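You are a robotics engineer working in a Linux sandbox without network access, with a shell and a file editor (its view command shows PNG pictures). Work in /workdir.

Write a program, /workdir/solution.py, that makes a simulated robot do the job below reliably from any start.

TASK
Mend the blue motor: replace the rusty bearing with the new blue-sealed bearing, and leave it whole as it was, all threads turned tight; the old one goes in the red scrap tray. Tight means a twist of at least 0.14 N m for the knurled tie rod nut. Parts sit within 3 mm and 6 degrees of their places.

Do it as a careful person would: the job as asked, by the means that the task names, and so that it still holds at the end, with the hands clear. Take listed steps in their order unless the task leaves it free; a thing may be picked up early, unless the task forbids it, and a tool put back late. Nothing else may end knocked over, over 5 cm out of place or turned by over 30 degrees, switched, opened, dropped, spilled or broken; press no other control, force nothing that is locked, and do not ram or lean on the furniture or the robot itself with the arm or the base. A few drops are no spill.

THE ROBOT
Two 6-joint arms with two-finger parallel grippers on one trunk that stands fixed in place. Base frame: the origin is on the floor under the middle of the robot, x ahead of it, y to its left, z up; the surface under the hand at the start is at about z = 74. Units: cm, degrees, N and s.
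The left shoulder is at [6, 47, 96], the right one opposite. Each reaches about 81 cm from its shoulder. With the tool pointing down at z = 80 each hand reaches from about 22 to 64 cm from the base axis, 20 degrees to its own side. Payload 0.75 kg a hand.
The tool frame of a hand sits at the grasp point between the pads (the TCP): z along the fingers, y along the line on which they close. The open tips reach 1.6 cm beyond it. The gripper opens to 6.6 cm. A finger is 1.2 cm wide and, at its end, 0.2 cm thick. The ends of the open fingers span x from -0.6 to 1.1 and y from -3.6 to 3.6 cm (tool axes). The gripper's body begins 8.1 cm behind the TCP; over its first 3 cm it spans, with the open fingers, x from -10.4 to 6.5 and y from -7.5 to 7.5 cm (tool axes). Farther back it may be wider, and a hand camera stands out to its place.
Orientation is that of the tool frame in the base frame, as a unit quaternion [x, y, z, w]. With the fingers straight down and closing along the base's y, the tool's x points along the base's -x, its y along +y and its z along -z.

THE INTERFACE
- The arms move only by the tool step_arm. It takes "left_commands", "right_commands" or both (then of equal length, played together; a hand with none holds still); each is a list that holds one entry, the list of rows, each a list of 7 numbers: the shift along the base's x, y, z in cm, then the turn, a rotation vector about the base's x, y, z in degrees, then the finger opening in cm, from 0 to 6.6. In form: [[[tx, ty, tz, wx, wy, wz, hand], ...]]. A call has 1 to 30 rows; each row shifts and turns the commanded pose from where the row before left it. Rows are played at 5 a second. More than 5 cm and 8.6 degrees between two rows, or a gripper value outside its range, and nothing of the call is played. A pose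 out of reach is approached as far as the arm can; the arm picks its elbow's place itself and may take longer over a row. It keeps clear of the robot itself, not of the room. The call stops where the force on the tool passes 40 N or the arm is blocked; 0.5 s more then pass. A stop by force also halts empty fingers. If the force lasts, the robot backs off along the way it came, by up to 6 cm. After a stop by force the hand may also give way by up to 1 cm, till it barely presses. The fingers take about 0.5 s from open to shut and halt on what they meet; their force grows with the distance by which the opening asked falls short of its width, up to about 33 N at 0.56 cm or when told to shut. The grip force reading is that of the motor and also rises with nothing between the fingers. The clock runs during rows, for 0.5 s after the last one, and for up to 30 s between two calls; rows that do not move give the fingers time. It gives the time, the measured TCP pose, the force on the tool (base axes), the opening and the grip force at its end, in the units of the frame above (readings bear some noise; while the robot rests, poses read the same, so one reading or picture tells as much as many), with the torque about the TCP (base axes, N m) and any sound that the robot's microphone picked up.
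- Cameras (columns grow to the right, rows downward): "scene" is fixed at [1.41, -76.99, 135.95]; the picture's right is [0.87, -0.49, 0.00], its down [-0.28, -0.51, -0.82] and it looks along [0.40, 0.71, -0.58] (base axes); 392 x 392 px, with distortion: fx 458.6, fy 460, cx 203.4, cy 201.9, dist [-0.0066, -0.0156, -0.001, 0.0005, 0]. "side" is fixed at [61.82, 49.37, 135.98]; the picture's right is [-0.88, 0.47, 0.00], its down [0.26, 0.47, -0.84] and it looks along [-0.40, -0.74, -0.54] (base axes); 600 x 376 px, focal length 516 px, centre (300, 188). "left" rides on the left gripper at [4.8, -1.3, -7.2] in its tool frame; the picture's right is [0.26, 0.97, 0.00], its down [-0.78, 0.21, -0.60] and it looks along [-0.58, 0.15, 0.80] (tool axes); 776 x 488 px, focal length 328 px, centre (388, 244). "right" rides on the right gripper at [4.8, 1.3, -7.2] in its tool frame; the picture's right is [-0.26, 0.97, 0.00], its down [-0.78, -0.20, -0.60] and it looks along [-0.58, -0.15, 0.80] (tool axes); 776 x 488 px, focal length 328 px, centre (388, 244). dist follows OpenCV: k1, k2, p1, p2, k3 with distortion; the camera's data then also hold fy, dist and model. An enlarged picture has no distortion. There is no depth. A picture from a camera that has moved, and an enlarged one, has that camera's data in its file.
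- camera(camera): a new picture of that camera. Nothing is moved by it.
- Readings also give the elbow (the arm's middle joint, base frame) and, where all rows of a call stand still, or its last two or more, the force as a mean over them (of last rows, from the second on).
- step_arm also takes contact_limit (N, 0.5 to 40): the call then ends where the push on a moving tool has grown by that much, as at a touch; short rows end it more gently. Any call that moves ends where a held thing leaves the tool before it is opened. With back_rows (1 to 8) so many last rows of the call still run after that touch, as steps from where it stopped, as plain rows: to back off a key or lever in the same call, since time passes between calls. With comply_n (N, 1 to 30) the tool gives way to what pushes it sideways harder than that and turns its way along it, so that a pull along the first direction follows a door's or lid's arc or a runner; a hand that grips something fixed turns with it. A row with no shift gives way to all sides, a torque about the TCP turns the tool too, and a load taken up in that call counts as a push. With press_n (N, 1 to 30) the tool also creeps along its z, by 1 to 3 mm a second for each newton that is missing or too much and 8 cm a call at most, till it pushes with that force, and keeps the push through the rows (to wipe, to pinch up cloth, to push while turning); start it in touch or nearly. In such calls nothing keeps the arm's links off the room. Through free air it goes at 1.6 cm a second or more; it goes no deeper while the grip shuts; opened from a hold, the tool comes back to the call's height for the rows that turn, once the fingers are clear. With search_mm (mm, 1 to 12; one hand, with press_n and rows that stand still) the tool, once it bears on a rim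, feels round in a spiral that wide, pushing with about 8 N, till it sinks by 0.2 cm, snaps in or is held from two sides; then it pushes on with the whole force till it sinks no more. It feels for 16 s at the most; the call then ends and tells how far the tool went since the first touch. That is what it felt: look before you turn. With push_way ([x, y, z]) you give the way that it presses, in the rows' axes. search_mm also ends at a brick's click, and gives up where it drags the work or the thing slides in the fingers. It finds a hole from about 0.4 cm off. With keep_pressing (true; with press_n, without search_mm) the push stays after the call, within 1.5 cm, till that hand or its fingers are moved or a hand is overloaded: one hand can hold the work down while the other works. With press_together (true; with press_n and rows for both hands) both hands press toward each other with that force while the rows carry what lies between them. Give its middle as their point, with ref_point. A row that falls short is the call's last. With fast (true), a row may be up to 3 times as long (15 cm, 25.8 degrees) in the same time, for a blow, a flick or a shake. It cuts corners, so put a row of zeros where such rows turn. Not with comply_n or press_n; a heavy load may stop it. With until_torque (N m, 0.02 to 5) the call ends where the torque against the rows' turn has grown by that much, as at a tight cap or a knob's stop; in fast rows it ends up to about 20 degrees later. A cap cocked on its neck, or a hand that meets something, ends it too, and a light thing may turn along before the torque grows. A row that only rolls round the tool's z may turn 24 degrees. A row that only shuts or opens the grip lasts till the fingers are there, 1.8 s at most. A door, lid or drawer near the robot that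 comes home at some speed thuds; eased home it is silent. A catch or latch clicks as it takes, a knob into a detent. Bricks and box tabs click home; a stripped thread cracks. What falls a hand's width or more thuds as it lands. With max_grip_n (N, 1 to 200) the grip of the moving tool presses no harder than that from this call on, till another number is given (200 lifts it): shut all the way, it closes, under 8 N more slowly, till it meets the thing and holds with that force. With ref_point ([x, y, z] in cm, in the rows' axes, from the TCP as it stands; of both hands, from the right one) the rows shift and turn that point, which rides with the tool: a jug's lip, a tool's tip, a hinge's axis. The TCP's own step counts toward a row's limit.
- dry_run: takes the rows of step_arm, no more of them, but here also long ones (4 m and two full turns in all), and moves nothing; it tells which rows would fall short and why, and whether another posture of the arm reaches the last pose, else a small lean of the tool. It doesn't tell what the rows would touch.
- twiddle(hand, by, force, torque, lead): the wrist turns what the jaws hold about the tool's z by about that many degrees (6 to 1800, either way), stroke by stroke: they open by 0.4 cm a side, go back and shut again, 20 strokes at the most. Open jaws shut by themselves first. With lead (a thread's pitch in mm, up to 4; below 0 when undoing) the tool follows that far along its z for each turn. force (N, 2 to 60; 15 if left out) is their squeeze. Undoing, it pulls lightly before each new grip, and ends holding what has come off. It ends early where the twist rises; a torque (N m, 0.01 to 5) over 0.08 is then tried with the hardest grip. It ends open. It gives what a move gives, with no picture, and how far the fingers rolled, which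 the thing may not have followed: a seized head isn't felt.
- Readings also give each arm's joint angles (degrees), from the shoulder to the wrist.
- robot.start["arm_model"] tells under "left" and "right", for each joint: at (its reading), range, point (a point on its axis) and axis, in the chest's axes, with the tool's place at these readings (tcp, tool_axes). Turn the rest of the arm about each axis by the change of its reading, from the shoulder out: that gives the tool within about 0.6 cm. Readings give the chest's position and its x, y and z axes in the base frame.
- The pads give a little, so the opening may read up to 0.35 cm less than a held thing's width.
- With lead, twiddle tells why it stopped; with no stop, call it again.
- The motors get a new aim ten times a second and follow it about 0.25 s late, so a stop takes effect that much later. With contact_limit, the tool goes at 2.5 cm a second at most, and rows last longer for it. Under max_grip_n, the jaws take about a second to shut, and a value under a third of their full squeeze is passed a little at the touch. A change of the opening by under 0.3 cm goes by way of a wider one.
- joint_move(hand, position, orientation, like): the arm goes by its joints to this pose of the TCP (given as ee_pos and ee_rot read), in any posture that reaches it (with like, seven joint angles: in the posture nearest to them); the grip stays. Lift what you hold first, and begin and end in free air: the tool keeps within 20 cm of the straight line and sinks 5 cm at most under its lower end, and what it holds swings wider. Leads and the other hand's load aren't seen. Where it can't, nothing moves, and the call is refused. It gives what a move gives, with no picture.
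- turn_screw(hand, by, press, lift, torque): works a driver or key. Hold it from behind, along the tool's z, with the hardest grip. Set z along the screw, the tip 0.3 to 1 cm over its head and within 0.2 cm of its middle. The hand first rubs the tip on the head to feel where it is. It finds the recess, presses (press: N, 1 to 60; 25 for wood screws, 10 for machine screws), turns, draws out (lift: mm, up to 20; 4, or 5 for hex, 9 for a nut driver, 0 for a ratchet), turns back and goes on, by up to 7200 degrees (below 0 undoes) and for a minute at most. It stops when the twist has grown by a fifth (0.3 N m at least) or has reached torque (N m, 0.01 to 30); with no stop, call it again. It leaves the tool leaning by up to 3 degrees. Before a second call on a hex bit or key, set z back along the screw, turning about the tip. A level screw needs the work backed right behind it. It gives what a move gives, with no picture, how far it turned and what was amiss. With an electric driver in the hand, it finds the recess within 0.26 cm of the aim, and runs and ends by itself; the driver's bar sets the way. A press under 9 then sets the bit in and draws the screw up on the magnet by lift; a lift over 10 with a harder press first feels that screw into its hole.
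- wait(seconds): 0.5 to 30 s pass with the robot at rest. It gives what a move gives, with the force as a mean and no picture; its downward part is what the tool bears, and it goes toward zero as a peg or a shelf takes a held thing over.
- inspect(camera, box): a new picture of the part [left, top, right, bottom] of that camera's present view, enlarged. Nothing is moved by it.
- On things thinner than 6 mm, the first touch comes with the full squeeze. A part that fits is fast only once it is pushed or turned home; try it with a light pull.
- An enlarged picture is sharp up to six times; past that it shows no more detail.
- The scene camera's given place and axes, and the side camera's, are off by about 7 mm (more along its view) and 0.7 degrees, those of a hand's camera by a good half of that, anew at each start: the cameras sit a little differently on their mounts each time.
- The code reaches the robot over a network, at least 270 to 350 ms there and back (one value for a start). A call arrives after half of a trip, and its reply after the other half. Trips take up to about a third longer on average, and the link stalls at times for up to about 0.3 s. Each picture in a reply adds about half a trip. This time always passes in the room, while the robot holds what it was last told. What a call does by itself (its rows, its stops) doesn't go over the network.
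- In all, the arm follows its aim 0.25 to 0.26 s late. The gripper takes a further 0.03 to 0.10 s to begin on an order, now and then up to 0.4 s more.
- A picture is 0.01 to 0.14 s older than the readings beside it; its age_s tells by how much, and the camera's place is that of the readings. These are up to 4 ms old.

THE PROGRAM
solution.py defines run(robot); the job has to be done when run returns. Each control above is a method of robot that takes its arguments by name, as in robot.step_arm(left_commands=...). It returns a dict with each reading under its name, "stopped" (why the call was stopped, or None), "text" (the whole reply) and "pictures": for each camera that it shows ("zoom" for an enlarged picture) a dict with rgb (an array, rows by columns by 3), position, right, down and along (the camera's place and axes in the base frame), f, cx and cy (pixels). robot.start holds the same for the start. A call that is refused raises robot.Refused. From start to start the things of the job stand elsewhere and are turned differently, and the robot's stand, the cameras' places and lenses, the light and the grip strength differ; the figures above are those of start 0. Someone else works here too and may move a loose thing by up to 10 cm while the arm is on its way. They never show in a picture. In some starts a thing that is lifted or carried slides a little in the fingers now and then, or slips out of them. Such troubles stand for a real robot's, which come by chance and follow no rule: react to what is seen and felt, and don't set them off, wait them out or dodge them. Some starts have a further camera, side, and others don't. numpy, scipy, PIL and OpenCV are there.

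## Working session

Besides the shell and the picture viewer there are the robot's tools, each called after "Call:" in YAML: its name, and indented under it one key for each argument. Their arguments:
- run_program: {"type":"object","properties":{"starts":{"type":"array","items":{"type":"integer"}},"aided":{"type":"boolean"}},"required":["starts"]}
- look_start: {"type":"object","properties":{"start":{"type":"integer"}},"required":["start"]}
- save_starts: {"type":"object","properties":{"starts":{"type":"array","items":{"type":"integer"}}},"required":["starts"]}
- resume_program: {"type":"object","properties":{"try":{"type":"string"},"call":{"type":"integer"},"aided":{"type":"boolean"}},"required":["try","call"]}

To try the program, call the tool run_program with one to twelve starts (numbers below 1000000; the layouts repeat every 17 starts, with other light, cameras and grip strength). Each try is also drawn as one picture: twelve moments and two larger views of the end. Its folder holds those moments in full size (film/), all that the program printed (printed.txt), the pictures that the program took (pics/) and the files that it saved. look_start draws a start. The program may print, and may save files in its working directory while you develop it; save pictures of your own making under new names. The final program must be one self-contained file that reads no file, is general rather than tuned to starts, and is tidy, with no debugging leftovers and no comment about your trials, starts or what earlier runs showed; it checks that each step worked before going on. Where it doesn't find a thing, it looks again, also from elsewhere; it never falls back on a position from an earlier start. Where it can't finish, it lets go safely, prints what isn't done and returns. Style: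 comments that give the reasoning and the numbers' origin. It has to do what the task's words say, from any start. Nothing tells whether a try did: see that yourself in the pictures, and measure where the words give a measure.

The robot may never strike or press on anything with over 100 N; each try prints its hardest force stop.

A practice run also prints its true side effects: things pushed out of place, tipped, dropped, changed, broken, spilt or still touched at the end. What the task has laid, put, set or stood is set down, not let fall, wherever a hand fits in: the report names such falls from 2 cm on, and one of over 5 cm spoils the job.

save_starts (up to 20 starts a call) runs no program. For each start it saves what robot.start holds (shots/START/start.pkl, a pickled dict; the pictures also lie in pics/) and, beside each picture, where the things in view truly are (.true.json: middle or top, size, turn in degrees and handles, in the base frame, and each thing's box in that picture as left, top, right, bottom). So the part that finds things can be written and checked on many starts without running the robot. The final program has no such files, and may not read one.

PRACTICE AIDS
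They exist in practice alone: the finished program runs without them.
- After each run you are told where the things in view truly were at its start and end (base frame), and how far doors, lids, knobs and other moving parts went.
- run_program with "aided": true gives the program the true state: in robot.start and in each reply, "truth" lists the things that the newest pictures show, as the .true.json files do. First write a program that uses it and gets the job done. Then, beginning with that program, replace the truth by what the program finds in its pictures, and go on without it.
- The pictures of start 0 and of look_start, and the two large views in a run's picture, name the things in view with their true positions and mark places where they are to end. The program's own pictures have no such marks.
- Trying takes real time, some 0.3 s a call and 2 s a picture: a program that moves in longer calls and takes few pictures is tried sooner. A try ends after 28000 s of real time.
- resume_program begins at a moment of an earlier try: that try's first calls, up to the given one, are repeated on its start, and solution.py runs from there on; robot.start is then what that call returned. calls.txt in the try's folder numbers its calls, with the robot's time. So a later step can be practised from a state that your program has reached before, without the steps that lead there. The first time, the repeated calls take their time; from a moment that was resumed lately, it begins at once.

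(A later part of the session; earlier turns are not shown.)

```bash
cd /workdir; cat src/g_bench.py; sed -n 1,300p src/h_job.py
```

```text
# ==================== What is where

TABLE = 74.0
# The robot's own platform reaches to this x and z, as far as its dry runs keep the hands off it.
PLATFORM_EDGE, PLATFORM_TOP = 19.0, 83.0
# The motor without its cowl, as (radius, height): foot, housing with terminal box, housing, tie rods, shaft.
MOTOR_BODIES = ((10.0, 0.8), (9.3, 8.5), (6.6, 10.0), (4.8, 12.0), (1.5, 15.0))
SHAFT_TOP = 15.0
ASKEW = 7.0   # more than the readings' slant: a part that seems to lean this much does lean


class Part:
    """A loose thing and what is known about it."""

    def __init__(self, shape, pose=None, on_motor=False):
        self.shape, self.pose, self.on_motor = shape, pose, on_motor
        self.seat = None       # its pose on the motor
        self.hand = None       # the hand that measured that pose, and so must put it back
        self.last = None       # where it was before it got lost
        self.fallen = False    # it may lie any way round
        self.undone = 0.0      # of a nut: degrees from tight
        self.free = False      # of a nut: it should be off its thread
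        self.started = False   # of a nut: it is being screwed on

    def seated(self):
        """Whether it stands on its shaft or rod, not just anywhere on the motor."""
        return self.on_motor and self.pose.tilt() < ASKEW and (
            not self.seat or norm((self.pose.place - self.seat.place)[:2]) < 1.0)

    def pinched(self):
        return self.pose.tilt() > self.shape.pinched_from

    def widths(self):
        """The least and the most that the opening reads when it is held; at an edge, a fan's blade may be gripped too."""
        return (-1.0, 1.5) if self.pinched() else (self.shape.width - 0.3, self.shape.width + 0.3)

    def opening(self):
        """0.6 cm of room on either side: three times the error of an aimed move."""
        return self.widths()[1] + 0.9

    def hull(self, margin=0.0, pose=None):
        """Corners of a prism round it."""
        radius = self.shape.radius + margin
        return (pose or self.pose).at(np.vstack([circle(radius, 0.0, 12), circle(radius, self.shape.height, 12)]))


class Bench:
    """What stands on the table, and where there is room."""

    def __init__(self):
        self.motor = self.leaflet = None
        self.tray, self.new = Part(TRAY), Part(NEW_BEARING)
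        self.parts = [self.tray, self.new]
        self.views = []   # overviews of the table before any part is set on it

    def bodies(self, without=(), motor=True):
        """Upright cylinders (foot, radius, top) round all but the leaflet; without the motor, its nuts still count."""
        bodies = []
        for part in self.parts:
            if part.pose and part not in without and (motor or not part.on_motor or part.shape is NUT):
                middle, hull = part.shape.middle(part.pose), part.hull()
                bodies.append((np.r_[middle[:2], hull[:, 2].min()],
                               np.linalg.norm((hull - middle)[:, :2], axis=1).max(), hull[:, 2].max()))
        if motor:
            bodies += [(self.motor.place, radius, self.motor.place[2] + top) for radius, top in MOTOR_BODIES]
        return bodies

    def gap(self, points, bodies):
        """How far these points keep from the bodies, the robot's platform, the tray's walls and the leaflet."""
        gaps = [np.maximum(np.linalg.norm((points - foot)[:, :2], axis=1) - radius, points[:, 2] - top)
                for foot, radius, top in bodies]
        # The robot keeps itself off its platform, so an overlap there does no harm and counts for little.
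        platform = np.maximum(points[:, 0] - PLATFORM_EDGE, points[:, 2] - PLATFORM_TOP)
        gaps.append(np.maximum(platform, platform / 4))
        if self.tray.pose:
            x, y, z = np.abs(self.tray.pose.inverse().at(points)).T
            gaps.append(np.maximum(np.abs(np.maximum(x - 6.0, y - 5.0)) - 0.8, z - TRAY.height))
        if self.leaflet:   # its face leans back by 29 degrees from a foot 10 cm before its middle
            x, y, z = self.leaflet.inverse().at(points).T
            gaps.append(np.maximum(0.49 * z - 0.87 * (x + 10.0), np.abs(y) - 23.0))
        return float(np.min(gaps))

    def clear_height(self, start, end, hanging, radius, without):
        """How high the TCP must be between two places, with a load that hangs so far under it."""
        # All with 1.5 cm to spare. What stands beside the way, within 14 cm, concerns only the gripper's body,
        # which begins over 5 cm above the TCP.
        height, way = TABLE + hanging + 1.5, (end - start)[:2]
        for foot, body_radius, top in self.bodies(without):
            share = np.clip((foot - start)[:2] @ way / max(way @ way, 1e-6), 0.0, 1.0)
            gap = norm((foot - start)[:2] - share * way) - body_radius
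            if gap < max(14.0, radius + 1.5):
                height = max(height, top + 1.5 + (hanging if gap < radius + 1.5 else -5.0))
        return height

    def mask(self, view, part):
        """Leave out of a picture the known things that hide the table or may be taken for this part."""
        view = copy(view)
        view.open = view.open.copy()
        for foot, radius, top in self.bodies([part]):
            # A nut may lie close to, or on, a flat part; the terminal box fills little of its cylinder.
            low = top < foot[2] + (4.0 if part.shape is NUT and radius > 3.0 else 0.9)
            if not low and radius != MOTOR_BODIES[1][0]:
                view.cover(foot + np.vstack([circle(radius + 0.3, 0.0, 12), circle(radius + 0.3, top - foot[2], 12)]))
        if self.leaflet:
            view.cover(self.leaflet.at([(x, y, z) for y in (-23, 23) for x, z in ((-8.3, 3), (10, 0), (5, 28))]))
        return view

    def bare(self, place, radius):
        """Whether the overviews showed nothing but table round this place."""
        points = place + np.vstack([circle(ring_, 0.0, int(5 * ring_)) for ring_ in np.arange(0.7, radius, 1.0)])
        bare = np.zeros(len(points), bool)
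        for view in self.views:
            image, around = view.blurred(0.8), view.project(grid(self.motor.place, [24, 24, 0], 3.0))
            table = np.median(sample(image, around)[view.shows(around)], axis=0)
            pixels = view.project(points)
            ratio = np.log((sample(image, pixels) + 12.0) / (table + 12.0))
            # Bare table has the colour of most of the picture, though shade may darken it by a third.
            bare |= view.shows(pixels) & (np.ptp(ratio, axis=1) < 0.12) & (np.abs(ratio.mean(axis=1)) < 0.45)
        return bare.mean() > 0.97
# ==================== The job

# Where the parts sit, measured on the motor: the feet of cowl, fan and shield over the table, those of nuts and
# bearing over the shield's, the tie rods' distance from the shaft. They only tell where to look first.
COWL_FOOT, FAN_FOOT, SHIELD_FOOT, NUT_FOOT, BEARING_FOOT, ROD_RADIUS = 9.6, 12.9, 10.0, 0.6, 0.4, 4.5
TRAY_FLOOR = 0.4

YAWS = np.arange(0.0, 360.0, 15.0)
LEANS = (0.0, 4.0, 8.0, 12.0, 16.0, 20.0, 25.0, 30.0, 36.0, 42.0, -8.0, -16.0)   # a lean outward adds to the reach
MOST_LEAN_AT_MOTOR = 25.0    # with more, a part that meets its seat swings about the pads
LEAN_RANGE = (-38.0, 46.0)   # at the table; with more, the gripper's body or its camera comes down on it
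# Places round the motor to search from. A view from 29 cm up, rolled three ways, covers about 25 cm round each.
LOOKOUTS = np.array([(0, 0, 0), (-14, 0, 0), (14, 0, 0), *((x, y, 0) for x in (-12, 12) for y in (-48, -22, 22, 48))])

STROKE = 286.0      # twelve rows of roll, 30 degrees short of the wrist's stops at either end
THREAD = 2150.0     # degrees from tight till the nut is free: six turns
NUT_PITCH = 0.08    # that of an M5 thread
NUT_REST = 0.45     # how high over its seat a loose nut stands on the end of the thread
NUT_ROLL = 90.0     # for a look at a nut the camera stands to the side of the arm
TIGHT = 0.14        # the task's figure
WRIST_FRICTION = 0.04   # what the twist reads with a nut that runs freely


def pecks(shape):
    """Small shifts round a seat, the nearest first. The shield is also turned, as it must meet both tie rods."""
    shifts = [np.zeros(3), *circle(shape.play, 0.0, 4), *circle(1.2 * shape.play, 0.0, 4) @ turn(UP * 45.0),
              *circle(2.2 * shape.play, 0.0, 7)]
    spins = [0.0, 0.0, 2.0, -2.0, 0.0] if shape is SHIELD else [0.0]
    return [(shift, spins[k % len(spins)]) for k, shift in enumerate(shifts)]


@dataclass
class Upending:
    """One way to take a fallen part and put it down again."""

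    drawback: float
    bite: np.ndarray      # where the pads meet it
    rot: np.ndarray       # the tool at taking it
    aligned: np.ndarray   # the tool that would hold it, as it lies, in the way that it settles between the pads
    put: np.ndarray       # the tool at putting it down, but for a turn about the vertical
    stands: bool          # whether it then stands upright


class Job:
    """The steps of the repair, and the moves and looks that they are made of."""

    def __init__(self, robot):
        self.robot, self.bench = robot, Bench()
        self.hands = [Hand(robot, "left"), Hand(robot, "right")]
        self.worker = None   # the hand nearer to the motor; the other takes what lies beyond its reach
        self.to_do = ([f"remove the {shape.name}" for shape in (COWL, FAN, NUT, NUT, SHIELD)]
                      + [f"scrap the {OLD_BEARING.name}"]
                      + [f"fit the {shape.name}" for shape in (NEW_BEARING, SHIELD, NUT, NUT, FAN, COWL)])

    # ---- moving about

    def rest(self, hand):
        """Move a hand aside, to 30 cm over the table before its own shoulder."""
        if hand.resting:
            return
        tool = hand.upright(hand.chain.shoulder * [0.0, 0.75, 0.0] + [28.0, 0.0, 104.0])
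        if self.bench.motor:
            self.travel(hand, tool)
        else:
            hand.jump(tool.place, tool.rot)
        hand.resting = True

    def travel(self, hand, tool, opening=None, within=None):
        """Up as far as need be, across, and down to a pose, with the other hand out of the way."""
        hanging, radius, length = 1.9, 5.0, 3.0   # the empty fingers: under the TCP, round it, and at the most
        if hand.part:
            hull = hand.part.hull(pose=hand.tool @ hand.grasp.inverse()) - hand.place
            hanging, radius = max(hanging, -hull[:, 2].min()), max(radius, hand.part.shape.radius + 1.0)
            length = max(length, np.linalg.norm(hull, axis=1).max())
        if min(hand.tool.tilt(), tool.tilt()) < 180.0 - MOST_LEAN_AT_MOTOR - 2.0:
            hanging, radius = length, 18.0   # a hand that leans far sweeps low with its body and swings its load
        height = self.bench.clear_height(hand.place, tool.place, hanging, radius, [hand.part])
        if hand.place[2] < height - 0.4:
            hand.go(hand.tool.shifted(UP * (height - hand.place[2])), pace=2.0)
        # The shortest way to a far-off orientation may lead the wrist through its stop, so go by way of upright.
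        if hand.tool.rot[:, 2] @ tool.rot[:, 2] < np.cos(np.radians(45.0)):
            hand.go(hand.upright(hand.place, hand.roll(hand.tool)))
        roll = hand.roll(tool) - hand.roll(hand.tool)
        if abs(roll) > 100.0:
            hand.grip(hand.opening, 0, roll, 15.0 if hand.part else 23.9)
        if tool.place[2] < height - 0.4:
            hand.go(tool.shifted(UP * (height - tool.place[2])), opening=opening)
        hand.go(tool, opening=opening, within=within)

    def other(self, hand):
        return self.hands[hand is self.hands[0]]

    def use(self, hand):
        """Give this hand the room to work."""
        self.rest(self.other(hand))
        return hand

    def nearest_hand(self, place):
        """The worker is preferred by 2 cm, which saves a change of hands."""
        return min(self.hands, key=lambda hand: hand.distance(place) - (hand is self.worker) * 2.0)

    # ---- planning

    def effort(self, hand, part, tool, at_seat):
        """What speaks against holding a part with the tool in this pose; infinite where it can't be done."""
        bench, shape, table = self.bench, part.shape, self.bench.motor.place[2]
        if at_seat and shape is NUT:   # nothing stands round a nut that the rolling fingers could meet
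            return abs(hand.roll(tool) - NUT_ROLL) / 30.0
        # The hand must also reach high enough over this place to carry the part over the shaft.
        top = table + SHAFT_TOP + 2.0 + shape.tip + 1.6
        stretches = hand.stretch(tool), hand.stretch(tool.shifted(UP * (top - tool.place[2])))
        if max(stretches) > EASY_REACH or min(stretches) < LEAST_REACH:
            return np.inf
        bend, roll = hand.wrist_angles(tool)
        if abs(roll) > 140.0 or not 12.0 < bend < 115.0:   # the stops are at 175 and 126; at 0 the wrist is singular
            return np.inf
        on_top = at_seat or tool.place[2] > table + SHIELD_FOOT and norm((tool.place - bench.motor.place)[:2]) < 8.0
        bodies = bench.bodies([part, bench.tray], not on_top)
        if on_top and not at_seat:   # it has fallen onto the motor: keep off the shield's boss and the shaft
            bodies += [(bench.motor.place, 2.1, table + 12.0), (bench.motor.place, 0.6, table + SHAFT_TOP)]
        body, fingers = tool.at(BODY), tool.at(finger_points(part.opening()))
        gap = min(bench.gap(np.vstack([fingers, body]), bodies), body[:, 2].min() - table - 0.8)
        # The bodies are drawn generously, so they may be grazed; 2 cm of room or more costs nothing.
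        return np.inf if gap < -0.3 else (roll / 90.0) ** 2 + 2.0 * max(0.0, 2.0 - gap) ** 2

    def plan(self, hand, part, goal=None, to_motor=False, pose=None):
        """The best (effort, hand, grasp) that also lets the hand put the part at a goal. Upright is best."""
        shape, seated, pose = part.shape, not pose and part.seated(), pose or part.pose
        best = (np.inf, hand, shape.grasp(hand.azimuth(pose.place) - heading(pose.rot[:, 0]), 0.0))
        for lean in LEANS:
            if abs(lean) / 5.0 > best[0]:
                continue
            if (seated or to_motor) and abs(lean) > (0.0 if shape is NUT else MOST_LEAN_AT_MOTOR):
                continue
            grasps = [shape.grasp(yaw, lean) for yaw in YAWS]
            efforts = abs(lean) / 5.0 + np.array([self.effort(hand, part, pose @ grasp, seated) for grasp in grasps])
            if goal and efforts.min() < best[0]:
                there = np.array([self.effort(hand, part, goal @ grasp, to_motor) for grasp in grasps])
                efforts += np.min([np.roll(there, -int(spin / 15.0)) + extra
                                   for spin, extra in self.spins(shape, to_motor)], axis=0)
            if efforts.min() < best[0]:
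                best = (efforts.min(), hand, grasps[np.argmin(efforts)])
        return best

    @staticmethod
    def spins(shape, on_motor):
        """The turns that a part may be put down with, each with what speaks against it."""
        if on_motor and shape.period:   # its other symmetric turns look the same, but it is best left as it was
            return [(spin, 6.0 * (spin != 0)) for spin in np.arange(0.0, 360.0, shape.period)]
        return [(spin, 0.0) for spin in YAWS]

    def best_turn(self, hand, goal, on_motor, next_grasps=()):
        """The effort of putting the held part at a goal, and that goal, turned as suits the hand best."""
        turns = []
        for spin, extra in self.spins(hand.part.shape, on_motor):
            now, *later = (self.effort(hand, hand.part, goal.spun(spin) @ grasp, on_motor)
                           for grasp in (hand.grasp, *next_grasps))
            turns.append((extra + now + np.minimum(later, 30.0).sum(), goal.spun(spin)))   # later grasps are a wish
        return min(turns, key=lambda pair: pair[0])

    def free_spot(self, hand, taker, goal=None, to_motor=False, next_grasps=()):
        """A bare place on the table for the held part, from which the taker can fetch it and put it at a goal."""
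        bench, part = self.bench, hand.part
        room = max(part.shape.radius, 4.5) + 2.5   # the open fingers need 4.5 cm round them
        other = self.other(hand)
        fallen = [each.pose.place for each in bench.parts if each.fallen and each.pose and each is not part]

        def drawback(place):
            # Near the motor is best, but 18 cm keep the gripper's body off it. A part may be moved by 10 cm, and
            # should then still lie clear of the platform. An upright tool works well 31 to 52 cm from its shoulder.
            crowding = sum(max(0.0, room + radius - norm((place - foot)[:2]))
                           for foot, radius, _ in bench.bodies([part]))
            crowding += sum(max(0.0, 18.0 - norm(place - each)) for each in (bench.motor.place, *fallen))
            crowding += max(0.0, PLATFORM_EDGE + 10.0 - place[0])
            far = sum(max(0.0, each.distance(place) - 52.0) for each in (hand, taker))
            near = max(0.0, 31.0 - hand.distance(place))
            # Leave the ground that both hands reach for parts that pass from one to the other.
            in_the_way = max(0.0, 72.0 - other.distance(place)) * (taker is hand)
            return norm(place - bench.motor.place) + 6.0 * crowding + 1.5 * (far + near) + in_the_way

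        best = (np.inf, None)
        for place in sorted(grid(bench.motor.place, [32, 36, 0], 2.0), key=drawback)[:500]:
            if drawback(place) > best[0]:
                break
            if bench.bare(place, part.shape.radius + 1.5):
                effort, pose = self.best_turn(hand, Pose(place), False, next_grasps)
                if taker is not hand and effort + drawback(place) < best[0]:
                    effort += self.plan(taker, part, goal, to_motor, pose)[0]
                if effort + drawback(place) < best[0]:
                    best = (effort + drawback(place), pose)
        if not best[1]:
            raise Trouble(f"there is no room for the {part.shape.name}")
        return best[1]

    # ---- looking

    def fixed_views(self):
        """New pictures from the fixed cameras that there are."""
        return [View(self.robot.camera(camera=name)["pictures"][name])
                for name in ("scene", "side") if name in self.robot.start["pictures"]]

    def overviews(self, hand, place):
        """Pictures all round, from high over a place or as near it as the hand gets."""
        outward = (place - hand.chain.shoulder) * [1.0, 1.0, 0.0]
        place = place * [1.0, 1.0, 0.0] + outward * (np.clip(norm(outward), 32.0, 50.0) / norm(outward) - 1.0)
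        for roll in (0.0, 120.0, -120.0):
            self.travel(self.use(hand), hand.upright(place + UP * 103.0, roll), opening=6.6)
            yield hand.view()

    def examine(self, hand, part, reach, spin_doubt=180.0):
        """Measure a resting part within reach of where it is thought to be, and level the hand by it."""
        if part.fallen:
            return self.examine_fallen(hand, part, reach)
        if part.shape in BEARINGS and part.seated() and reach > 1.0:   # it hardly stands out against the windings
            seat = self.bearing_seat(hand, part.pose)
            if not seat:
                return False
            part.pose, reach = seat, 0.3
        shape, view = part.shape, hand.view(part.hull(reach))
        if hand.part:
            view.cover(hand.part.hull(0.3, hand.tool @ hand.grasp.inverse()))
        shaft = [(0.6, 0.0, self.bench.motor.place[2] + SHAFT_TOP - part.pose.place[2])]
        solids = shaft if part.on_motor and shape in (SHIELD, *BEARINGS) else []
        found = spot([view], shape, grid(part.pose.place, [reach, reach, 0.0], scan_step(shape))).place
        # The outline gives the line of sight better than the depth along it; the fit starts from several places.
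        ray = (found - view.place) / norm(found - view.place)
        places = [part.pose.place, found, found + 0.8 * ray, found - 0.8 * ray, *found + circle(0.45, 0.0, 4)]
        levels = 0.0 if solids and shape.radius < 2.0 else shape.levels   # the shaft hides too much of a bearing
        doubt = np.hypot(hand.slant(hand.place)[1], 1.0) if levels else 0.5
        pose = best_fit(fit_shape(view, shape, Pose(place, part.pose.rot), doubt, spin_doubt, solids)
                        for place in places)
        if pose.quality < SEEN or pose.tilt() > 2.0 * doubt + 1.5:
            return False
        part.pose = hand.level(pose, levels)
        return True

    def examine_fallen(self, hand, part, reach):
        """Measure a part that may lie any way round."""
        shape, step = part.shape, scan_step(part.shape)
        middle, depth = shape.middle(part.pose), 2.0 if part.on_motor else 0.5
        view = hand.view(middle + grid(0.0, np.ones(3), 1.0) * (shape.radius + np.array([reach, reach, depth])))
        twins = [twin for twin in self.bench.parts if twin.shape is shape and twin is not part and twin.pose]
        for twin in twins:   # one nut must not be taken for the other
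            view.cover(twin.hull(0.5))
        middle = middle - shape.rise(part.pose.tilt())
        if shape.radius < 2.0:   # a small part is first spotted as if upright, which narrows the costly search
            foot = UP * shape.height / 2
            middle, reach = spot([view], shape, grid(middle - foot, [reach, reach, 0.0], step)).place + foot, 1.0
        if shape is NUT:
            rounds = [(LEANING_TILTS + NUT_TILTS[1:], 10.0) if part.on_motor else (NUT_TILTS, 2.0)]
        else:   # an upright part fits its bare body too, so that is tried last
            rounds = [(LEANING_TILTS, 10.0)] + [(UPSET_TILTS, 6.0)] * bool(shape.body and not part.on_motor)
        middles = grid(middle, [reach, reach, depth], step)
        pose = best_fit(fit_fallen(view, shape, middles, tilts, doubt) for tilts, doubt in rounds)
        if pose.quality < SURE or any(norm(pose.place - twin.pose.place) < 1.5 for twin in twins):
            return False
        part.pose = pose.spun_toward(part.pose, shape.period * (pose.tilt() < UPSET))
        return True

    def bearing_seat(self, hand, guess):
        """The bearing's place on the shaft, from the ring of copper windings round it."""
        stator = Part(STATOR, guess)
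        return stator.pose if self.examine(hand, stator, 2.5) else None

    def sighting(self, part, views):
        """Where a part that lies on the table shows in these pictures."""
        shape = part.shape
        # All of the table that a hand reaches; beyond 55 cm from the camera, a nut is too few pixels wide.
        places = grid(np.array([48.0, 0.0, self.bench.motor.place[2]]), [30.0, 85.0, 0.0], scan_step(shape))
        places = places[np.linalg.norm((places - views[-1].place)[:, :2], axis=1) < 55.0]
        pose = spot([self.bench.mask(view, part) for view in views], shape, places)
        return pose if pose.quality > 0.45 else None   # a whole outline in one picture scores about 1

    def recognise(self, hand, view, part, last):
        """Try the likely places of a lost part: its seat, elsewhere on the motor, where it shows on the table."""
        motor, seen = self.bench.motor.place, self.sighting(part, [view])
        if part.shape is TRAY:
            part.pose = seen
            return bool(seen)
        guesses = [(Pose(seen.place, last.upright().rot), False, True, max(2.0, 0.7 * part.shape.radius))] if seen else []
        if part.seat and norm((hand.place - motor)[:2]) < 16.0:
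            top = Pose([*motor[:2], part.seat.place[2]], last.upright().rot)
            guesses = [(part.seat, True, False, 1.5), (top, True, True, 6.0)] + guesses
        for guess, on_motor, fallen, reach in guesses:
            trial = copy(part)
            trial.pose, trial.on_motor, trial.fallen = guess, on_motor, fallen
            if self.examine(hand, trial, reach) and trial.pose.quality > SURE:
                part.pose, part.on_motor, part.fallen = trial.pose, on_motor, fallen
                return True
        return False

    def search(self, part):
        """Look for a part that has fallen or been moved: round where it was last, then all over the bench."""
        last = part.last = part.pose or part.last or self.bench.motor
        part.pose, part.started = None, False
        lookouts = sorted(self.bench.motor.place + LOOKOUTS, key=lambda place: norm(place - last.place))
        for place in [last.place, *lookouts]:
            hand = self.nearest_hand(place)
            if any(self.recognise(hand, view, part, last) for view in self.overviews(hand, place)):
                return
```

```bash
cd /workdir; sed -n 301,776p src/h_job.py | head -c 29500
```

```text
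        raise Trouble(f"the {part.shape.name} is nowhere to be seen")

    def survey(self):
        """Find the motor, the leaflet, the tray and the new bearing. Gives the cowl."""
        bench = self.bench
        for hand in self.hands:
            self.rest(hand)
            if hand.camera.quality < 0.8:   # something dark lay behind the fingers in the first picture
                picture = self.robot.camera(camera=hand.side)["pictures"][hand.side]
                hand.camera = max(hand.camera, find_camera(picture, hand.stated_camera, hand.width),
                                  key=lambda pose: pose.quality)
        fixed = self.fixed_views()
        views = fixed + [View(picture) for picture in self.robot.start["pictures"].values()]
        # The motor is sought wherever the hands reach, then measured closely by its cowl.
        bench.motor = spot(views, MOTOR, grid(np.array([42.0, 0.0, TABLE]), [22.0, 40.0, 0.0], 1.0))
        hand = self.worker = min(self.hands, key=lambda hand: hand.distance(bench.motor.place + [0.0, 4.0, 0.0]))
        cowl = self.add(COWL, bench.motor.shifted(UP * COWL_FOOT))
        for shift in (np.zeros(3), *circle(7.0, 0.0, 4)):
            cowl.pose = bench.motor.shifted(shift + UP * COWL_FOOT)
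            self.travel(hand, cowl.pose @ self.plan(hand, cowl)[2] @ Pose([2.0, 0.0, -10.0]))
            if self.examine(hand, cowl, 9.0):
                break
        else:
            raise Trouble("the motor is nowhere to be seen")
        bench.motor = Pose(cowl.pose.place - UP * COWL_FOOT)
        bench.views = fixed + list(self.overviews(hand, bench.motor.place))
        other = self.other(hand)   # it looks at the cowl too, which levels it
        bench.views.append(next(self.overviews(other, bench.motor.place)))
        self.examine(other, copy(cowl), 4.0)
        leaflet = spot(bench.views, LEAFLET, grid(bench.motor.place + [26.0, 0.0, 0.0], [18.0, 45.0, 0.0], 1.2))
        bench.leaflet = leaflet if leaflet.quality > 0.5 else None
        for part in (bench.tray, bench.new):
            part.pose = self.sighting(part, bench.views)
            if not part.pose:
                self.search(part)
        return cowl

    def add(self, shape, pose):
        """Note a part that has come to light on the motor."""
        part = Part(shape, pose, on_motor=True)
        self.bench.parts.append(part)
        return part

    # ---- taking and putting

    def approach(self, hand, part, grasp):
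        """Bring the open fingers round a part. False if it isn't as it was thought to be.

        It is measured from some way off and again from just above, since it may be moved in between. A part that
        lies far from its planned pose needs a new plan.
        """
        shape, planned = part.shape, part.pose
        opening, hover = part.opening(), shape.height - shape.tip + 0.9
        self.travel(self.use(hand), planned @ grasp @ Pose([0.0, 0.0, -5.0 - shape.radius / 2]), opening)
        if not self.examine(hand, part, 1.5 if part.on_motor else 4.0):
            self.search(part)
            return False
        if norm(part.pose.place - planned.place) > 2.5 or norm(turn_vector(planned.rot.T @ part.pose.rot)) > 15.0:
            return False
        if part.fallen and part.pose.tilt() < ASKEW:   # two looks agree that it has come to stand upright
            part.pose, part.fallen = part.pose.upright(), False
        hand.go(part.pose @ grasp @ Pose([0.0, 0.0, -hover]), within=0.2)
        seen = part.pose
        if not self.examine(hand, part, 0.8, 8.0):
            return False
        if norm(part.pose.place - seen.place) > 0.6 or norm(turn_vector(seen.rot.T @ part.pose.rot)) > 10.0:
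            return False
        if part.on_motor and not part.seat:
            part.seat = part.pose
        hand.go(part.pose @ grasp, within=0.15, pace=1.0)
        return True

    def close(self, hand, part, grasp):
        """Shut the fingers, and check by their opening that they hold the part."""
        hand.grip(0.0, 4)
        if not hand.holds(part):
            raise Trouble(f"the fingers shut to {hand.width:.1f} cm, not on the {part.shape.name}")
        hand.part, hand.grasp = part, grasp

    def fetch(self, part, hands, goal=None, to_motor=False):
        """Lift a part with one of these hands so that it can put it at a goal, if need be by way of the table."""
        for _ in range(10):
            self.locate(part)
            takers = [part.hand] if part.on_motor and part.hand else self.hands
            plans = [self.plan(hand, part, goal, to_motor) for hand in takers if hand in hands]
            effort, hand, grasp = min(plans + [(np.inf, None, None)], key=lambda plan: plan[0])
            direct = effort < np.inf
            if not direct:
                effort, hand, grasp = min((self.plan(hand, part) for hand in takers), key=lambda plan: plan[0])
            if effort == np.inf:
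                self.make_room(part)
                continue
            if not self.approach(hand, part, grasp):
                continue
            if part.shape is NUT and part.seated() and not part.free:
                part.free = True
                self.unscrew(hand, part)
            else:
                part.free = False   # should a nut not come along, it is unscrewed at the next attempt
                self.close(hand, part, grasp)
            self.lift(hand)
            if direct:
                return hand
            taker = min(hands, key=lambda hand: hand.distance(goal.place))
            self.set_down(hand, self.free_spot(hand, taker, goal, to_motor))
        raise Trouble(f"the {part.shape.name} could not be taken")

    def make_room(self, part):
        """No hand gets at a part: put the nearest larger one on the table somewhere else."""
        gaps = {each: norm(each.pose.place - part.pose.place) - each.shape.radius for each in self.bench.parts
                if each.pose and not each.on_motor and part.shape.radius < each.shape.radius < TRAY.radius}
        neighbour = min(gaps, key=gaps.get, default=None)
        if not neighbour or gaps[neighbour] > 9.0:
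            raise Trouble(f"no hand gets at the {part.shape.name}")
        part.fallen = True
        hand = self.fetch(neighbour, self.hands)
        self.set_down(hand, self.free_spot(hand, hand))

    def lift(self, hand):
        """Slowly draw the held part off the table, or along its axis off the motor."""
        part = hand.part
        way = UP if part.shape is NUT or not part.on_motor else part.pose.rot[:, 2]
        tool = (part.pose @ hand.grasp).shifted(way * (part.shape.entry + 0.8 if part.on_motor else 1.5))
        hand.go(tool, pace=0.7)
        if hand.place[2] < tool.place[2] - 1.2:
            raise Trouble(f"the {part.shape.name} didn't come along")
        part.on_motor, part.fallen, part.free = False, False, True

    def sink(self, hand, tool, lowest, step):
        """Lower the tool in steps toward a height over this pose till something holds it up. Gives its height."""
        # The joints' friction reads as up to 4.5 N, so a touch shows mainly in that the soft arm stays behind its aim.
        height = hand.place[2] - tool.place[2]
        for aim in np.linspace(height, lowest, max(1, int(np.ceil((height - lowest) / step))) + 1)[1:]:
            hand.go(tool.shifted(UP * aim), pace=0.5)
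            height = hand.place[2] - tool.place[2]
            if height > aim + 0.25 and hand.force[2] > 4.5 or height > aim + 0.7:
                break
        return height

    def release(self, hand, part, pose):
        """Open the fingers and draw them back till they are just clear of the part."""
        hand.grip(part.opening())
        part.pose, hand.part = pose, None
        hand.go(hand.tool @ Pose(-UP * (part.shape.height - part.shape.tip + 1.2)), pace=1.2)

    def set_down(self, hand, goal):
        """Lower the held part till it stands, then let go. Its height is in doubt by up to 1.3 cm either way."""
        tool = goal @ hand.grasp
        self.travel(hand, tool.shifted(UP * 1.3), within=0.3)
        self.release(hand, hand.part, goal.shifted(UP * self.sink(hand, tool, -1.3, 0.35)))

    def measure_hold(self, hand):
        """See how the part sits in the fingers; it may have slid down or swung about the pads."""
        part, held = hand.part, hand.grasp.inverse()
        view = hand.view(part.hull(0.6, hand.tool @ held))
        pivot = Pose([part.shape.bite, 0.0, 1.1])
        guesses = (hand.tool @ pivot @ Pose([0.0, 0.0, slide], turn([0.0, swing, 0.0])) @ pivot.inverse() @ held
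                   for swing in (0.0, 5.0, -5.0, 11.0, -11.0, 18.0, -18.0, 27.0, -27.0) for slide in (0.0, 0.4, 0.8))
        best = best_fit(fit_shape(view, part.shape, guess, 3.0, 10.0) for guess in guesses)
        if best.quality < SEEN:
            raise Trouble(f"the {part.shape.name} isn't seen in the fingers")
        hand.grasp = best.inverse() @ hand.tool
        return best

    def remove(self, part):
        """Take a part off the motor, set it on the table and see that it lies there."""
        self.locate(part)
        if part.on_motor:
            hand = self.fetch(part, [part.hand])
            self.set_down(hand, self.free_spot(hand, hand))
            if not self.examine(hand, part, 1.5, 20.0):
                self.search(part)
                self.remove(part)

    def look_at_tray(self, hand):
        """Find the tray under the hand. False if it isn't where it was thought to be."""
        tray = self.bench.tray
        planned = tray.pose.place
        seen = spot([hand.view()], TRAY, grid(planned, [14.0, 14.0, 0.0], 0.4))   # it may have been moved by 10 cm
        if seen.quality > 0.35:   # partly in view: enough to go and look from there
            tray.pose = seen
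        return seen.quality > 0.5 and norm(seen.place - planned) < 3.0

    def scrap(self, part):
        """Set a part down in the middle of the tray, and see that it lies within its walls."""
        tray = self.bench.tray
        self.locate(tray)
        hand = self.fetch(part, self.hands, tray.pose.shifted(UP * TRAY_FLOOR))
        for _ in range(4):
            effort, goal = self.best_turn(hand, tray.pose.shifted(UP * TRAY_FLOOR), False)
            if effort == np.inf:
                raise Trouble("this hand doesn't get at the scrap tray")
            lookout = goal @ hand.grasp @ Pose([-2.0, 0.0, -12.0])
            self.travel(hand, lookout)
            if self.look_at_tray(hand):
                break
        else:
            tray.last, tray.pose = tray.pose, None
            raise Trouble("the scrap tray isn't where it was")
        self.set_down(hand, self.best_turn(hand, tray.pose.shifted(UP * TRAY_FLOOR), False)[1])
        self.examine(hand, part, 1.0)
        hand.go(lookout)
        self.look_at_tray(hand)
        if np.any(np.abs(tray.pose.inverse().at(part.pose.place)[:2]) > [6.0, 5.0]):
            raise Trouble("it doesn't lie in the tray")

    def insert(self, hand):
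        """Lower the held part onto its seat, feeling round for the way in where it stands on something."""
        part, shape = hand.part, hand.part.shape
        goal = self.best_turn(hand, part.seat, True)[1]
        rest = NUT_REST if shape is NUT else 0.0
        self.travel(hand, (goal @ hand.grasp).shifted(UP * (shape.entry + 1.0)))
        if not part.hand:   # this hand hasn't measured the seat, and the other hand's figures are up to 1 cm off
            goal = self.bearing_seat(hand, goal)
            if not goal:
                raise Trouble("the open motor isn't seen")
            part.seat = goal
        for shift, spin in pecks(shape):
            self.measure_hold(hand)
            tool = goal.shifted(shift).spun(spin) @ hand.grasp
            if 180.0 - tool.tilt() > MOST_LEAN_AT_MOTOR + 5.0:
                raise Trouble("it has swung too far in the fingers")
            hand.go(tool.shifted(UP * min(hand.place[2] - tool.place[2], shape.entry + 1.0)), within=0.4 * shape.play)
            clicks = hand.clicks
            height = self.sink(hand, tool, rest - 0.3, 0.3 if shape is NUT else 0.45)
            for push in (8.0, 16.0, 24.0):   # a catch needs a few N; the fingers slide at about 18
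                if shape.clicks and height < 1.0 and hand.clicks == clicks:
                    hand.go(tool.shifted(-0.1 * UP), push=-push * UP, rest=2)
            # The part may have slid up in the fingers, so its own height decides, not the tool's.
            pose = self.measure_hold(hand)
            if pose.place[2] - goal.place[2] < rest + 0.3 and pose.tilt() < 5.0:
                return pose
            hand.go(hand.tool.shifted(UP * 1.2), pace=0.6)
        raise Trouble(f"the {shape.name} doesn't go on")

    def fit(self, part):
        """Put a part on the motor, and see that it sits there within the task's 3 mm and 6 degrees."""
        hand = part.hand
        part.started = part.started and self.approach(hand, part, self.plan(hand, part)[2])
        if not part.started:
            hand = self.fetch(part, [part.hand] if part.hand else self.hands, part.seat, True)
            part.pose, part.on_motor = self.insert(hand), True
        if part.shape is NUT:
            self.screw_on(hand, part)
        self.release(hand, part, part.pose)
        if not self.examine(hand, part, 0.8, 8.0):
            raise Trouble(f"the {part.shape.name} isn't seen on the motor")
        # A part that is down on its seat is centred by it, so the height tells; the sideways reading is rougher.
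        miss = part.seat.inverse() @ part.pose
        if norm(miss.place[:2]) > 0.6 or abs(miss.place[2]) > 0.3:
            raise Trouble(f"the {part.shape.name} is {norm(miss.place):.2f} cm off its seat")
        if part.shape.period and abs(wrap(heading(miss.rot[:, 0]), part.shape.period)) > 5.0:
            raise Trouble(f"the {part.shape.name} is turned on its seat")

    # ---- nuts

    def stroke(self, hand, nut, way, angle, **options):
        """Open, roll back, centre the fingers on the nut, shut, and turn it anticlockwise (way 1) or clockwise."""
        # The rolled tool's axis wanders by some millimetres, so the fingers are centred anew for each stroke.
        # The count errs toward tight: a stroke that is cut short counts when tightening, not when undoing.
        hand.part, roll = None, -way * STROKE / 2
        hand.grip(nut.opening() - 0.1, 2, roll - hand.roll(hand.tool))
        nut.pose = nut.seat.shifted(UP * np.clip(NUT_PITCH * nut.undone / 360.0, 0.0, NUT_REST))
        hand.go(Pose(nut.pose.place) @ NUT.grasp(hand.azimuth(nut.pose.place) + roll, 0.0), within=0.15)
        nut.undone += min(0.0, way * angle)
        hand.grip(0.0, 4, way * angle, **options)
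        if not hand.holds(nut):
            raise Trouble("the fingers lost the nut")
        nut.undone += max(0.0, way * angle)

    def unscrew(self, hand, nut):
        """Turn the nut off the whole thread and keep hold of it."""
        self.stroke(hand, nut, 1, STROKE)
        while nut.undone < THREAD + 100.0:
            self.stroke(hand, nut, 1, STROKE)
        hand.part, hand.grasp = nut, Pose(nut.pose.place).inverse() @ hand.tool
        nut.pose = Pose(nut.pose.place)

    def screw_on(self, hand, nut):
        """Long strokes while the seat is sure to be far, then short steps till the twist is there.

        A long stroke on a seated nut would make the fingers walk off it. The twist counts only when it comes in a
        fresh grip, after a first rise, since a nut that is gripped off centre can make the reading rise as well.
        """
        if not nut.started:
            nut.undone, nut.started, nut.free = THREAD, True, False
        while nut.undone > STROKE + 100.0:   # lightly gripped, and at first pressed down so that the thread takes
            self.stroke(hand, nut, -1, STROKE, push=-6.0 * UP * (nut.undone > THREAD - 2 * STROKE), squeeze=12.0)
        seated = False
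        for _ in range(9):
            self.stroke(hand, nut, -1, 0.0)
            for _ in range(11):   # the wrist's travel in one grip
                hand.spin(-14.0 if seated else -23.9)
                nut.undone = max(0.0, nut.undone - 23.9)
                if hand.torque[2] > TIGHT - 0.02:
                    break
            if seated and hand.torque[2] >= TIGHT + WRIST_FRICTION and hand.holds(nut):
                return
            seated = hand.torque[2] > TIGHT - 0.02
        nut.started = False
        raise Trouble("the nut doesn't get tight")

    # ---- parts that have fallen over

    def locate(self, part):
        """See to it that a part's place is known, and that it can be taken from above."""
        for _ in range(10):
            if not part.pose:
                self.search(part)
            if part.pose.tilt() < (ASKEW if part.shape is NUT else UPSET) or not part.shape.body:
                return
            self.upend(part)
        raise Trouble(f"the {part.shape.name} can't be stood up")

    @staticmethod
    def bites(part, yaw, lean):
        """Where, in its own frame, the pads can take a fallen nut or cowl: by its head, its wall or its knob."""
        if part.shape is NUT:
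            return [1.5 * UP]
        if part.pinched():
            return [leaning(yaw, 0.0) @ [0.0, side * 5.95, -0.8] for side in (-1, 1)]
        return [COWL.grasp(yaw, lean).at(PAD)] * bool(abs(lean) < 50.0)

    def tipping_grasps(self, part):
        """Ways to tip a nut or the cowl up by leaning the hand the other way.

        That turns it by some 90 degrees at the most. So it is put upright if it can be, else on its side, else on
        its head. Let go within about 25 degrees of upright, a nut stands up; half of that is used.
        """
        axis = part.pose.rot[:, 2]
        frame = Pose(part.pose.place, turn(UP * heading(axis)) @ turn([0.0, part.pose.tilt(), 0.0]))
        for lean in np.arange(-180.0, 180.0, 3.0):
            for stage, (tilt, leeway) in enumerate(((0.0, 13.0), (80.0, 32.0), (180.0, 0.0))):
                wanted = lean - np.copysign(tilt, lean)
                put_lean = np.clip(wanted, *LEAN_RANGE)
                if abs(wanted - put_lean) <= leeway:
                    break
            for yaw in YAWS:
                rot = frame.rot @ leaning(yaw, lean)
                if rot[2, 2] < -0.62 and abs(rot[2, 1]) < 0.55:   # from above, with both fingers about as high
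                    drawback = 20.0 * (stage + abs(rot[2, 1])) + abs(wanted - put_lean) / 3.0 + abs(put_lean) / 30.0
                    for bite in self.bites(part, yaw, lean):
                        yield Upending(drawback, frame.at(bite), rot, rot, leaning(0.0, put_lean), stage == 0)
        if part.shape is NUT and abs(axis[2]) < 0.5:   # with no room beside it, take it by its ends into the open
            for rot in (leaning(heading(axis) + side, lean) for side in (-90.0, 90.0) for lean in range(-48, 49, 6)):
                yield Upending(26.0, NUT.middle(part.pose), rot, rot, DOWN, False)

    @staticmethod
    def rolling_grasps(part):
        """Ways to turn the fan or the shield over by pinching its edge and rolling the wrist.

        The gripper's body keeps the tool 30 degrees or more off the level. The disc rests on its narrow hub, so it
        tips into line with the pads as they shut. It is put down on its far edge, and settles from there.
        """
        radius, _, thickness = part.shape.body[0]
        for yaw, side, skew in product(YAWS, (-1, 1), range(-40, 41, 5)):
            frame = part.pose.spun(yaw)
            rot, aligned = (frame.rot @ turn([side * lean, 0.0, 0.0]) @ DOWN for lean in (90.0 + skew, 90.0))
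            if rot[2, 2] < -0.5:
                bite = frame.at([0.0, -side * (radius - 0.9), thickness / 2])
                yield Upending(abs(skew) / 3.0, bite, rot, aligned, turn([side * 62.0, 0.0, 0.0]) @ DOWN, True)

    def upend(self, part):
        """Take a part that has fallen over, and put it down upright, or nearer to that."""
        shape, plans = part.shape, []
        floor, fingers = shape.lowest(part.pose), finger_points(part.opening() - 0.6)
        for way in self.rolling_grasps(part) if shape in (FAN, SHIELD) else self.tipping_grasps(part):
            tool = Pose(way.bite - way.rot @ PAD, way.rot)
            tool = tool.shifted(UP * max(0.0, floor + 0.2 - tool.at(fingers)[:, 2].min()))
            plans += [(way.drawback + self.effort(hand, part, tool, False) + (180.0 - tool.tilt()) / 30.0,
                       hand, part.pose.inverse() @ tool, way) for hand in self.hands]
        effort, hand, grasp, way = min(plans + [(np.inf, None, None, None)], key=lambda plan: plan[0])
        if effort == np.inf:
            return self.make_room(part)
        # How it will lie on the table, in a frame under its middle; the grasp is restated for that frame.
        lie = Pose(np.zeros(3), way.put @ way.aligned.T @ part.pose.rot)
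        lie = lie.shifted(-np.r_[shape.middle(lie)[:2], shape.lowest(lie)])
        if not self.approach(hand, part, grasp):
            return
        self.close(hand, part, grasp)
        self.lift(hand)
        hand.grasp = Pose(lie.at(grasp.at(PAD)) - way.put @ PAD, way.put)
        next_grasps = [shape.grasp(wrap(heading(lie.rot[:, 2]), 180.0), lean) for lean in LEAN_RANGE if not way.stands]
        self.set_down(hand, self.free_spot(hand, hand, next_grasps=next_grasps))
        part.pose, part.fallen = part.pose @ (Pose(np.zeros(3)) if way.stands else lie), True
        if not self.examine(hand, part, max(2.0, 0.7 * shape.radius)):
            self.search(part)

    # ---- the job

    def let_go(self, hand):
        """After a mishap: set down what the hand still holds, or open it, and get clear."""
        part = hand.part
        if part and not hand.holds(part):   # it has slipped out, so it is to be sought under the hand
            part.last, part.pose = Pose(hand.place, part.pose.rot), None
        elif part and norm(hand.place - (part.pose @ hand.grasp).place) > 1.0:
            self.set_down(hand, self.free_spot(hand, hand))   # one that hasn't come off its place is left there
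            part.on_motor, part.fallen = False, True
        hand.part = None
        hand.grip(hand.opening or min(6.6, hand.width + 1.2))
        hand.go(hand.tool.shifted(UP * max(4.0, 99.0 - hand.place[2])), pace=1.5)

    def persist(self, step, part):
        """Do a step, and begin it anew where something goes wrong."""
        name = f"{step.__name__} the {part.shape.name}"
        for attempt in range(6):
            try:
                for hand in self.hands:
                    if attempt and not hand.resting:
                        self.let_go(hand)
                step(part)
                self.to_do.remove(name)
                return
            except (Trouble, self.robot.Refused) as trouble:
                print(f"Trying to {name}: {trouble}")
        raise Trouble(f"can't {name}")

    def look_at_shield(self, hand, shield):
        """Measure the shield, whose turn tells where the nuts are. It also levels the hand, which a nut can't."""
        for _ in range(3):
            self.travel(self.use(hand), shield.pose @ self.plan(hand, shield)[2] @ Pose([0.0, 0.0, -8.0]), 6.6)
            if self.examine(hand, shield, 2.5):
                return
        raise Trouble("the end shield isn't seen")

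    def work(self):
        """The whole repair."""
        bench = self.bench
        cowl = self.survey()
        cowl.hand = self.worker
        self.persist(self.remove, cowl)
        bench.motor = Pose(cowl.seat.place - UP * COWL_FOOT)
        fan = self.add(FAN, bench.motor.shifted(UP * FAN_FOOT))
        fan.hand = self.worker
        self.persist(self.remove, fan)
        shield = self.add(SHIELD, bench.motor.shifted(UP * SHIELD_FOOT))
        self.look_at_shield(self.worker, shield)
        nuts = [self.add(NUT, shield.pose @ Pose([x, 0.0, NUT_FOOT])) for x in (-ROD_RADIUS, ROD_RADIUS)]
        nuts.sort(key=lambda nut: self.worker.distance(nut.pose.place))
        for nut in nuts:
            nut.hand = self.nearest_hand(nut.pose.place)
            if nut.hand is not self.worker:
                self.look_at_shield(nut.hand, shield)
            self.persist(self.remove, nut)
        shield.hand = self.worker
        self.persist(self.remove, shield)
        old = self.add(OLD_BEARING, shield.seat.shifted(UP * BEARING_FOOT))
        try:
            self.persist(self.scrap, old)
        except Trouble:
            if old.pose and old.on_motor:   # otherwise it is out of the way, and the motor can still be made whole
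                raise
            self.withdraw()
        bench.new.seat = shield.seat.shifted(UP * BEARING_FOOT)
        for part in (bench.new, shield, *reversed(nuts), fan, cowl):
            self.persist(self.fit, part)

    def withdraw(self):
        """Leave both hands empty and clear of the work."""
        for hand in self.hands * 3:   # up to three attempts for each
            try:
                if not hand.resting:
                    self.let_go(hand)
                    self.rest(hand)
            except (Trouble, self.robot.Refused) as trouble:
                print(f"Trying to withdraw the {hand.side} hand: {trouble}")


def run(robot):
    job = Job(robot)
    try:
        job.work()
    except Exception as trouble:   # whatever went wrong, the hands are still to let go safely
        print(f"Giving up: {trouble}")
    job.withdraw()
    print(f"Not done: {', '.join(job.to_do)}." if job.to_do else "The motor is mended.")
```

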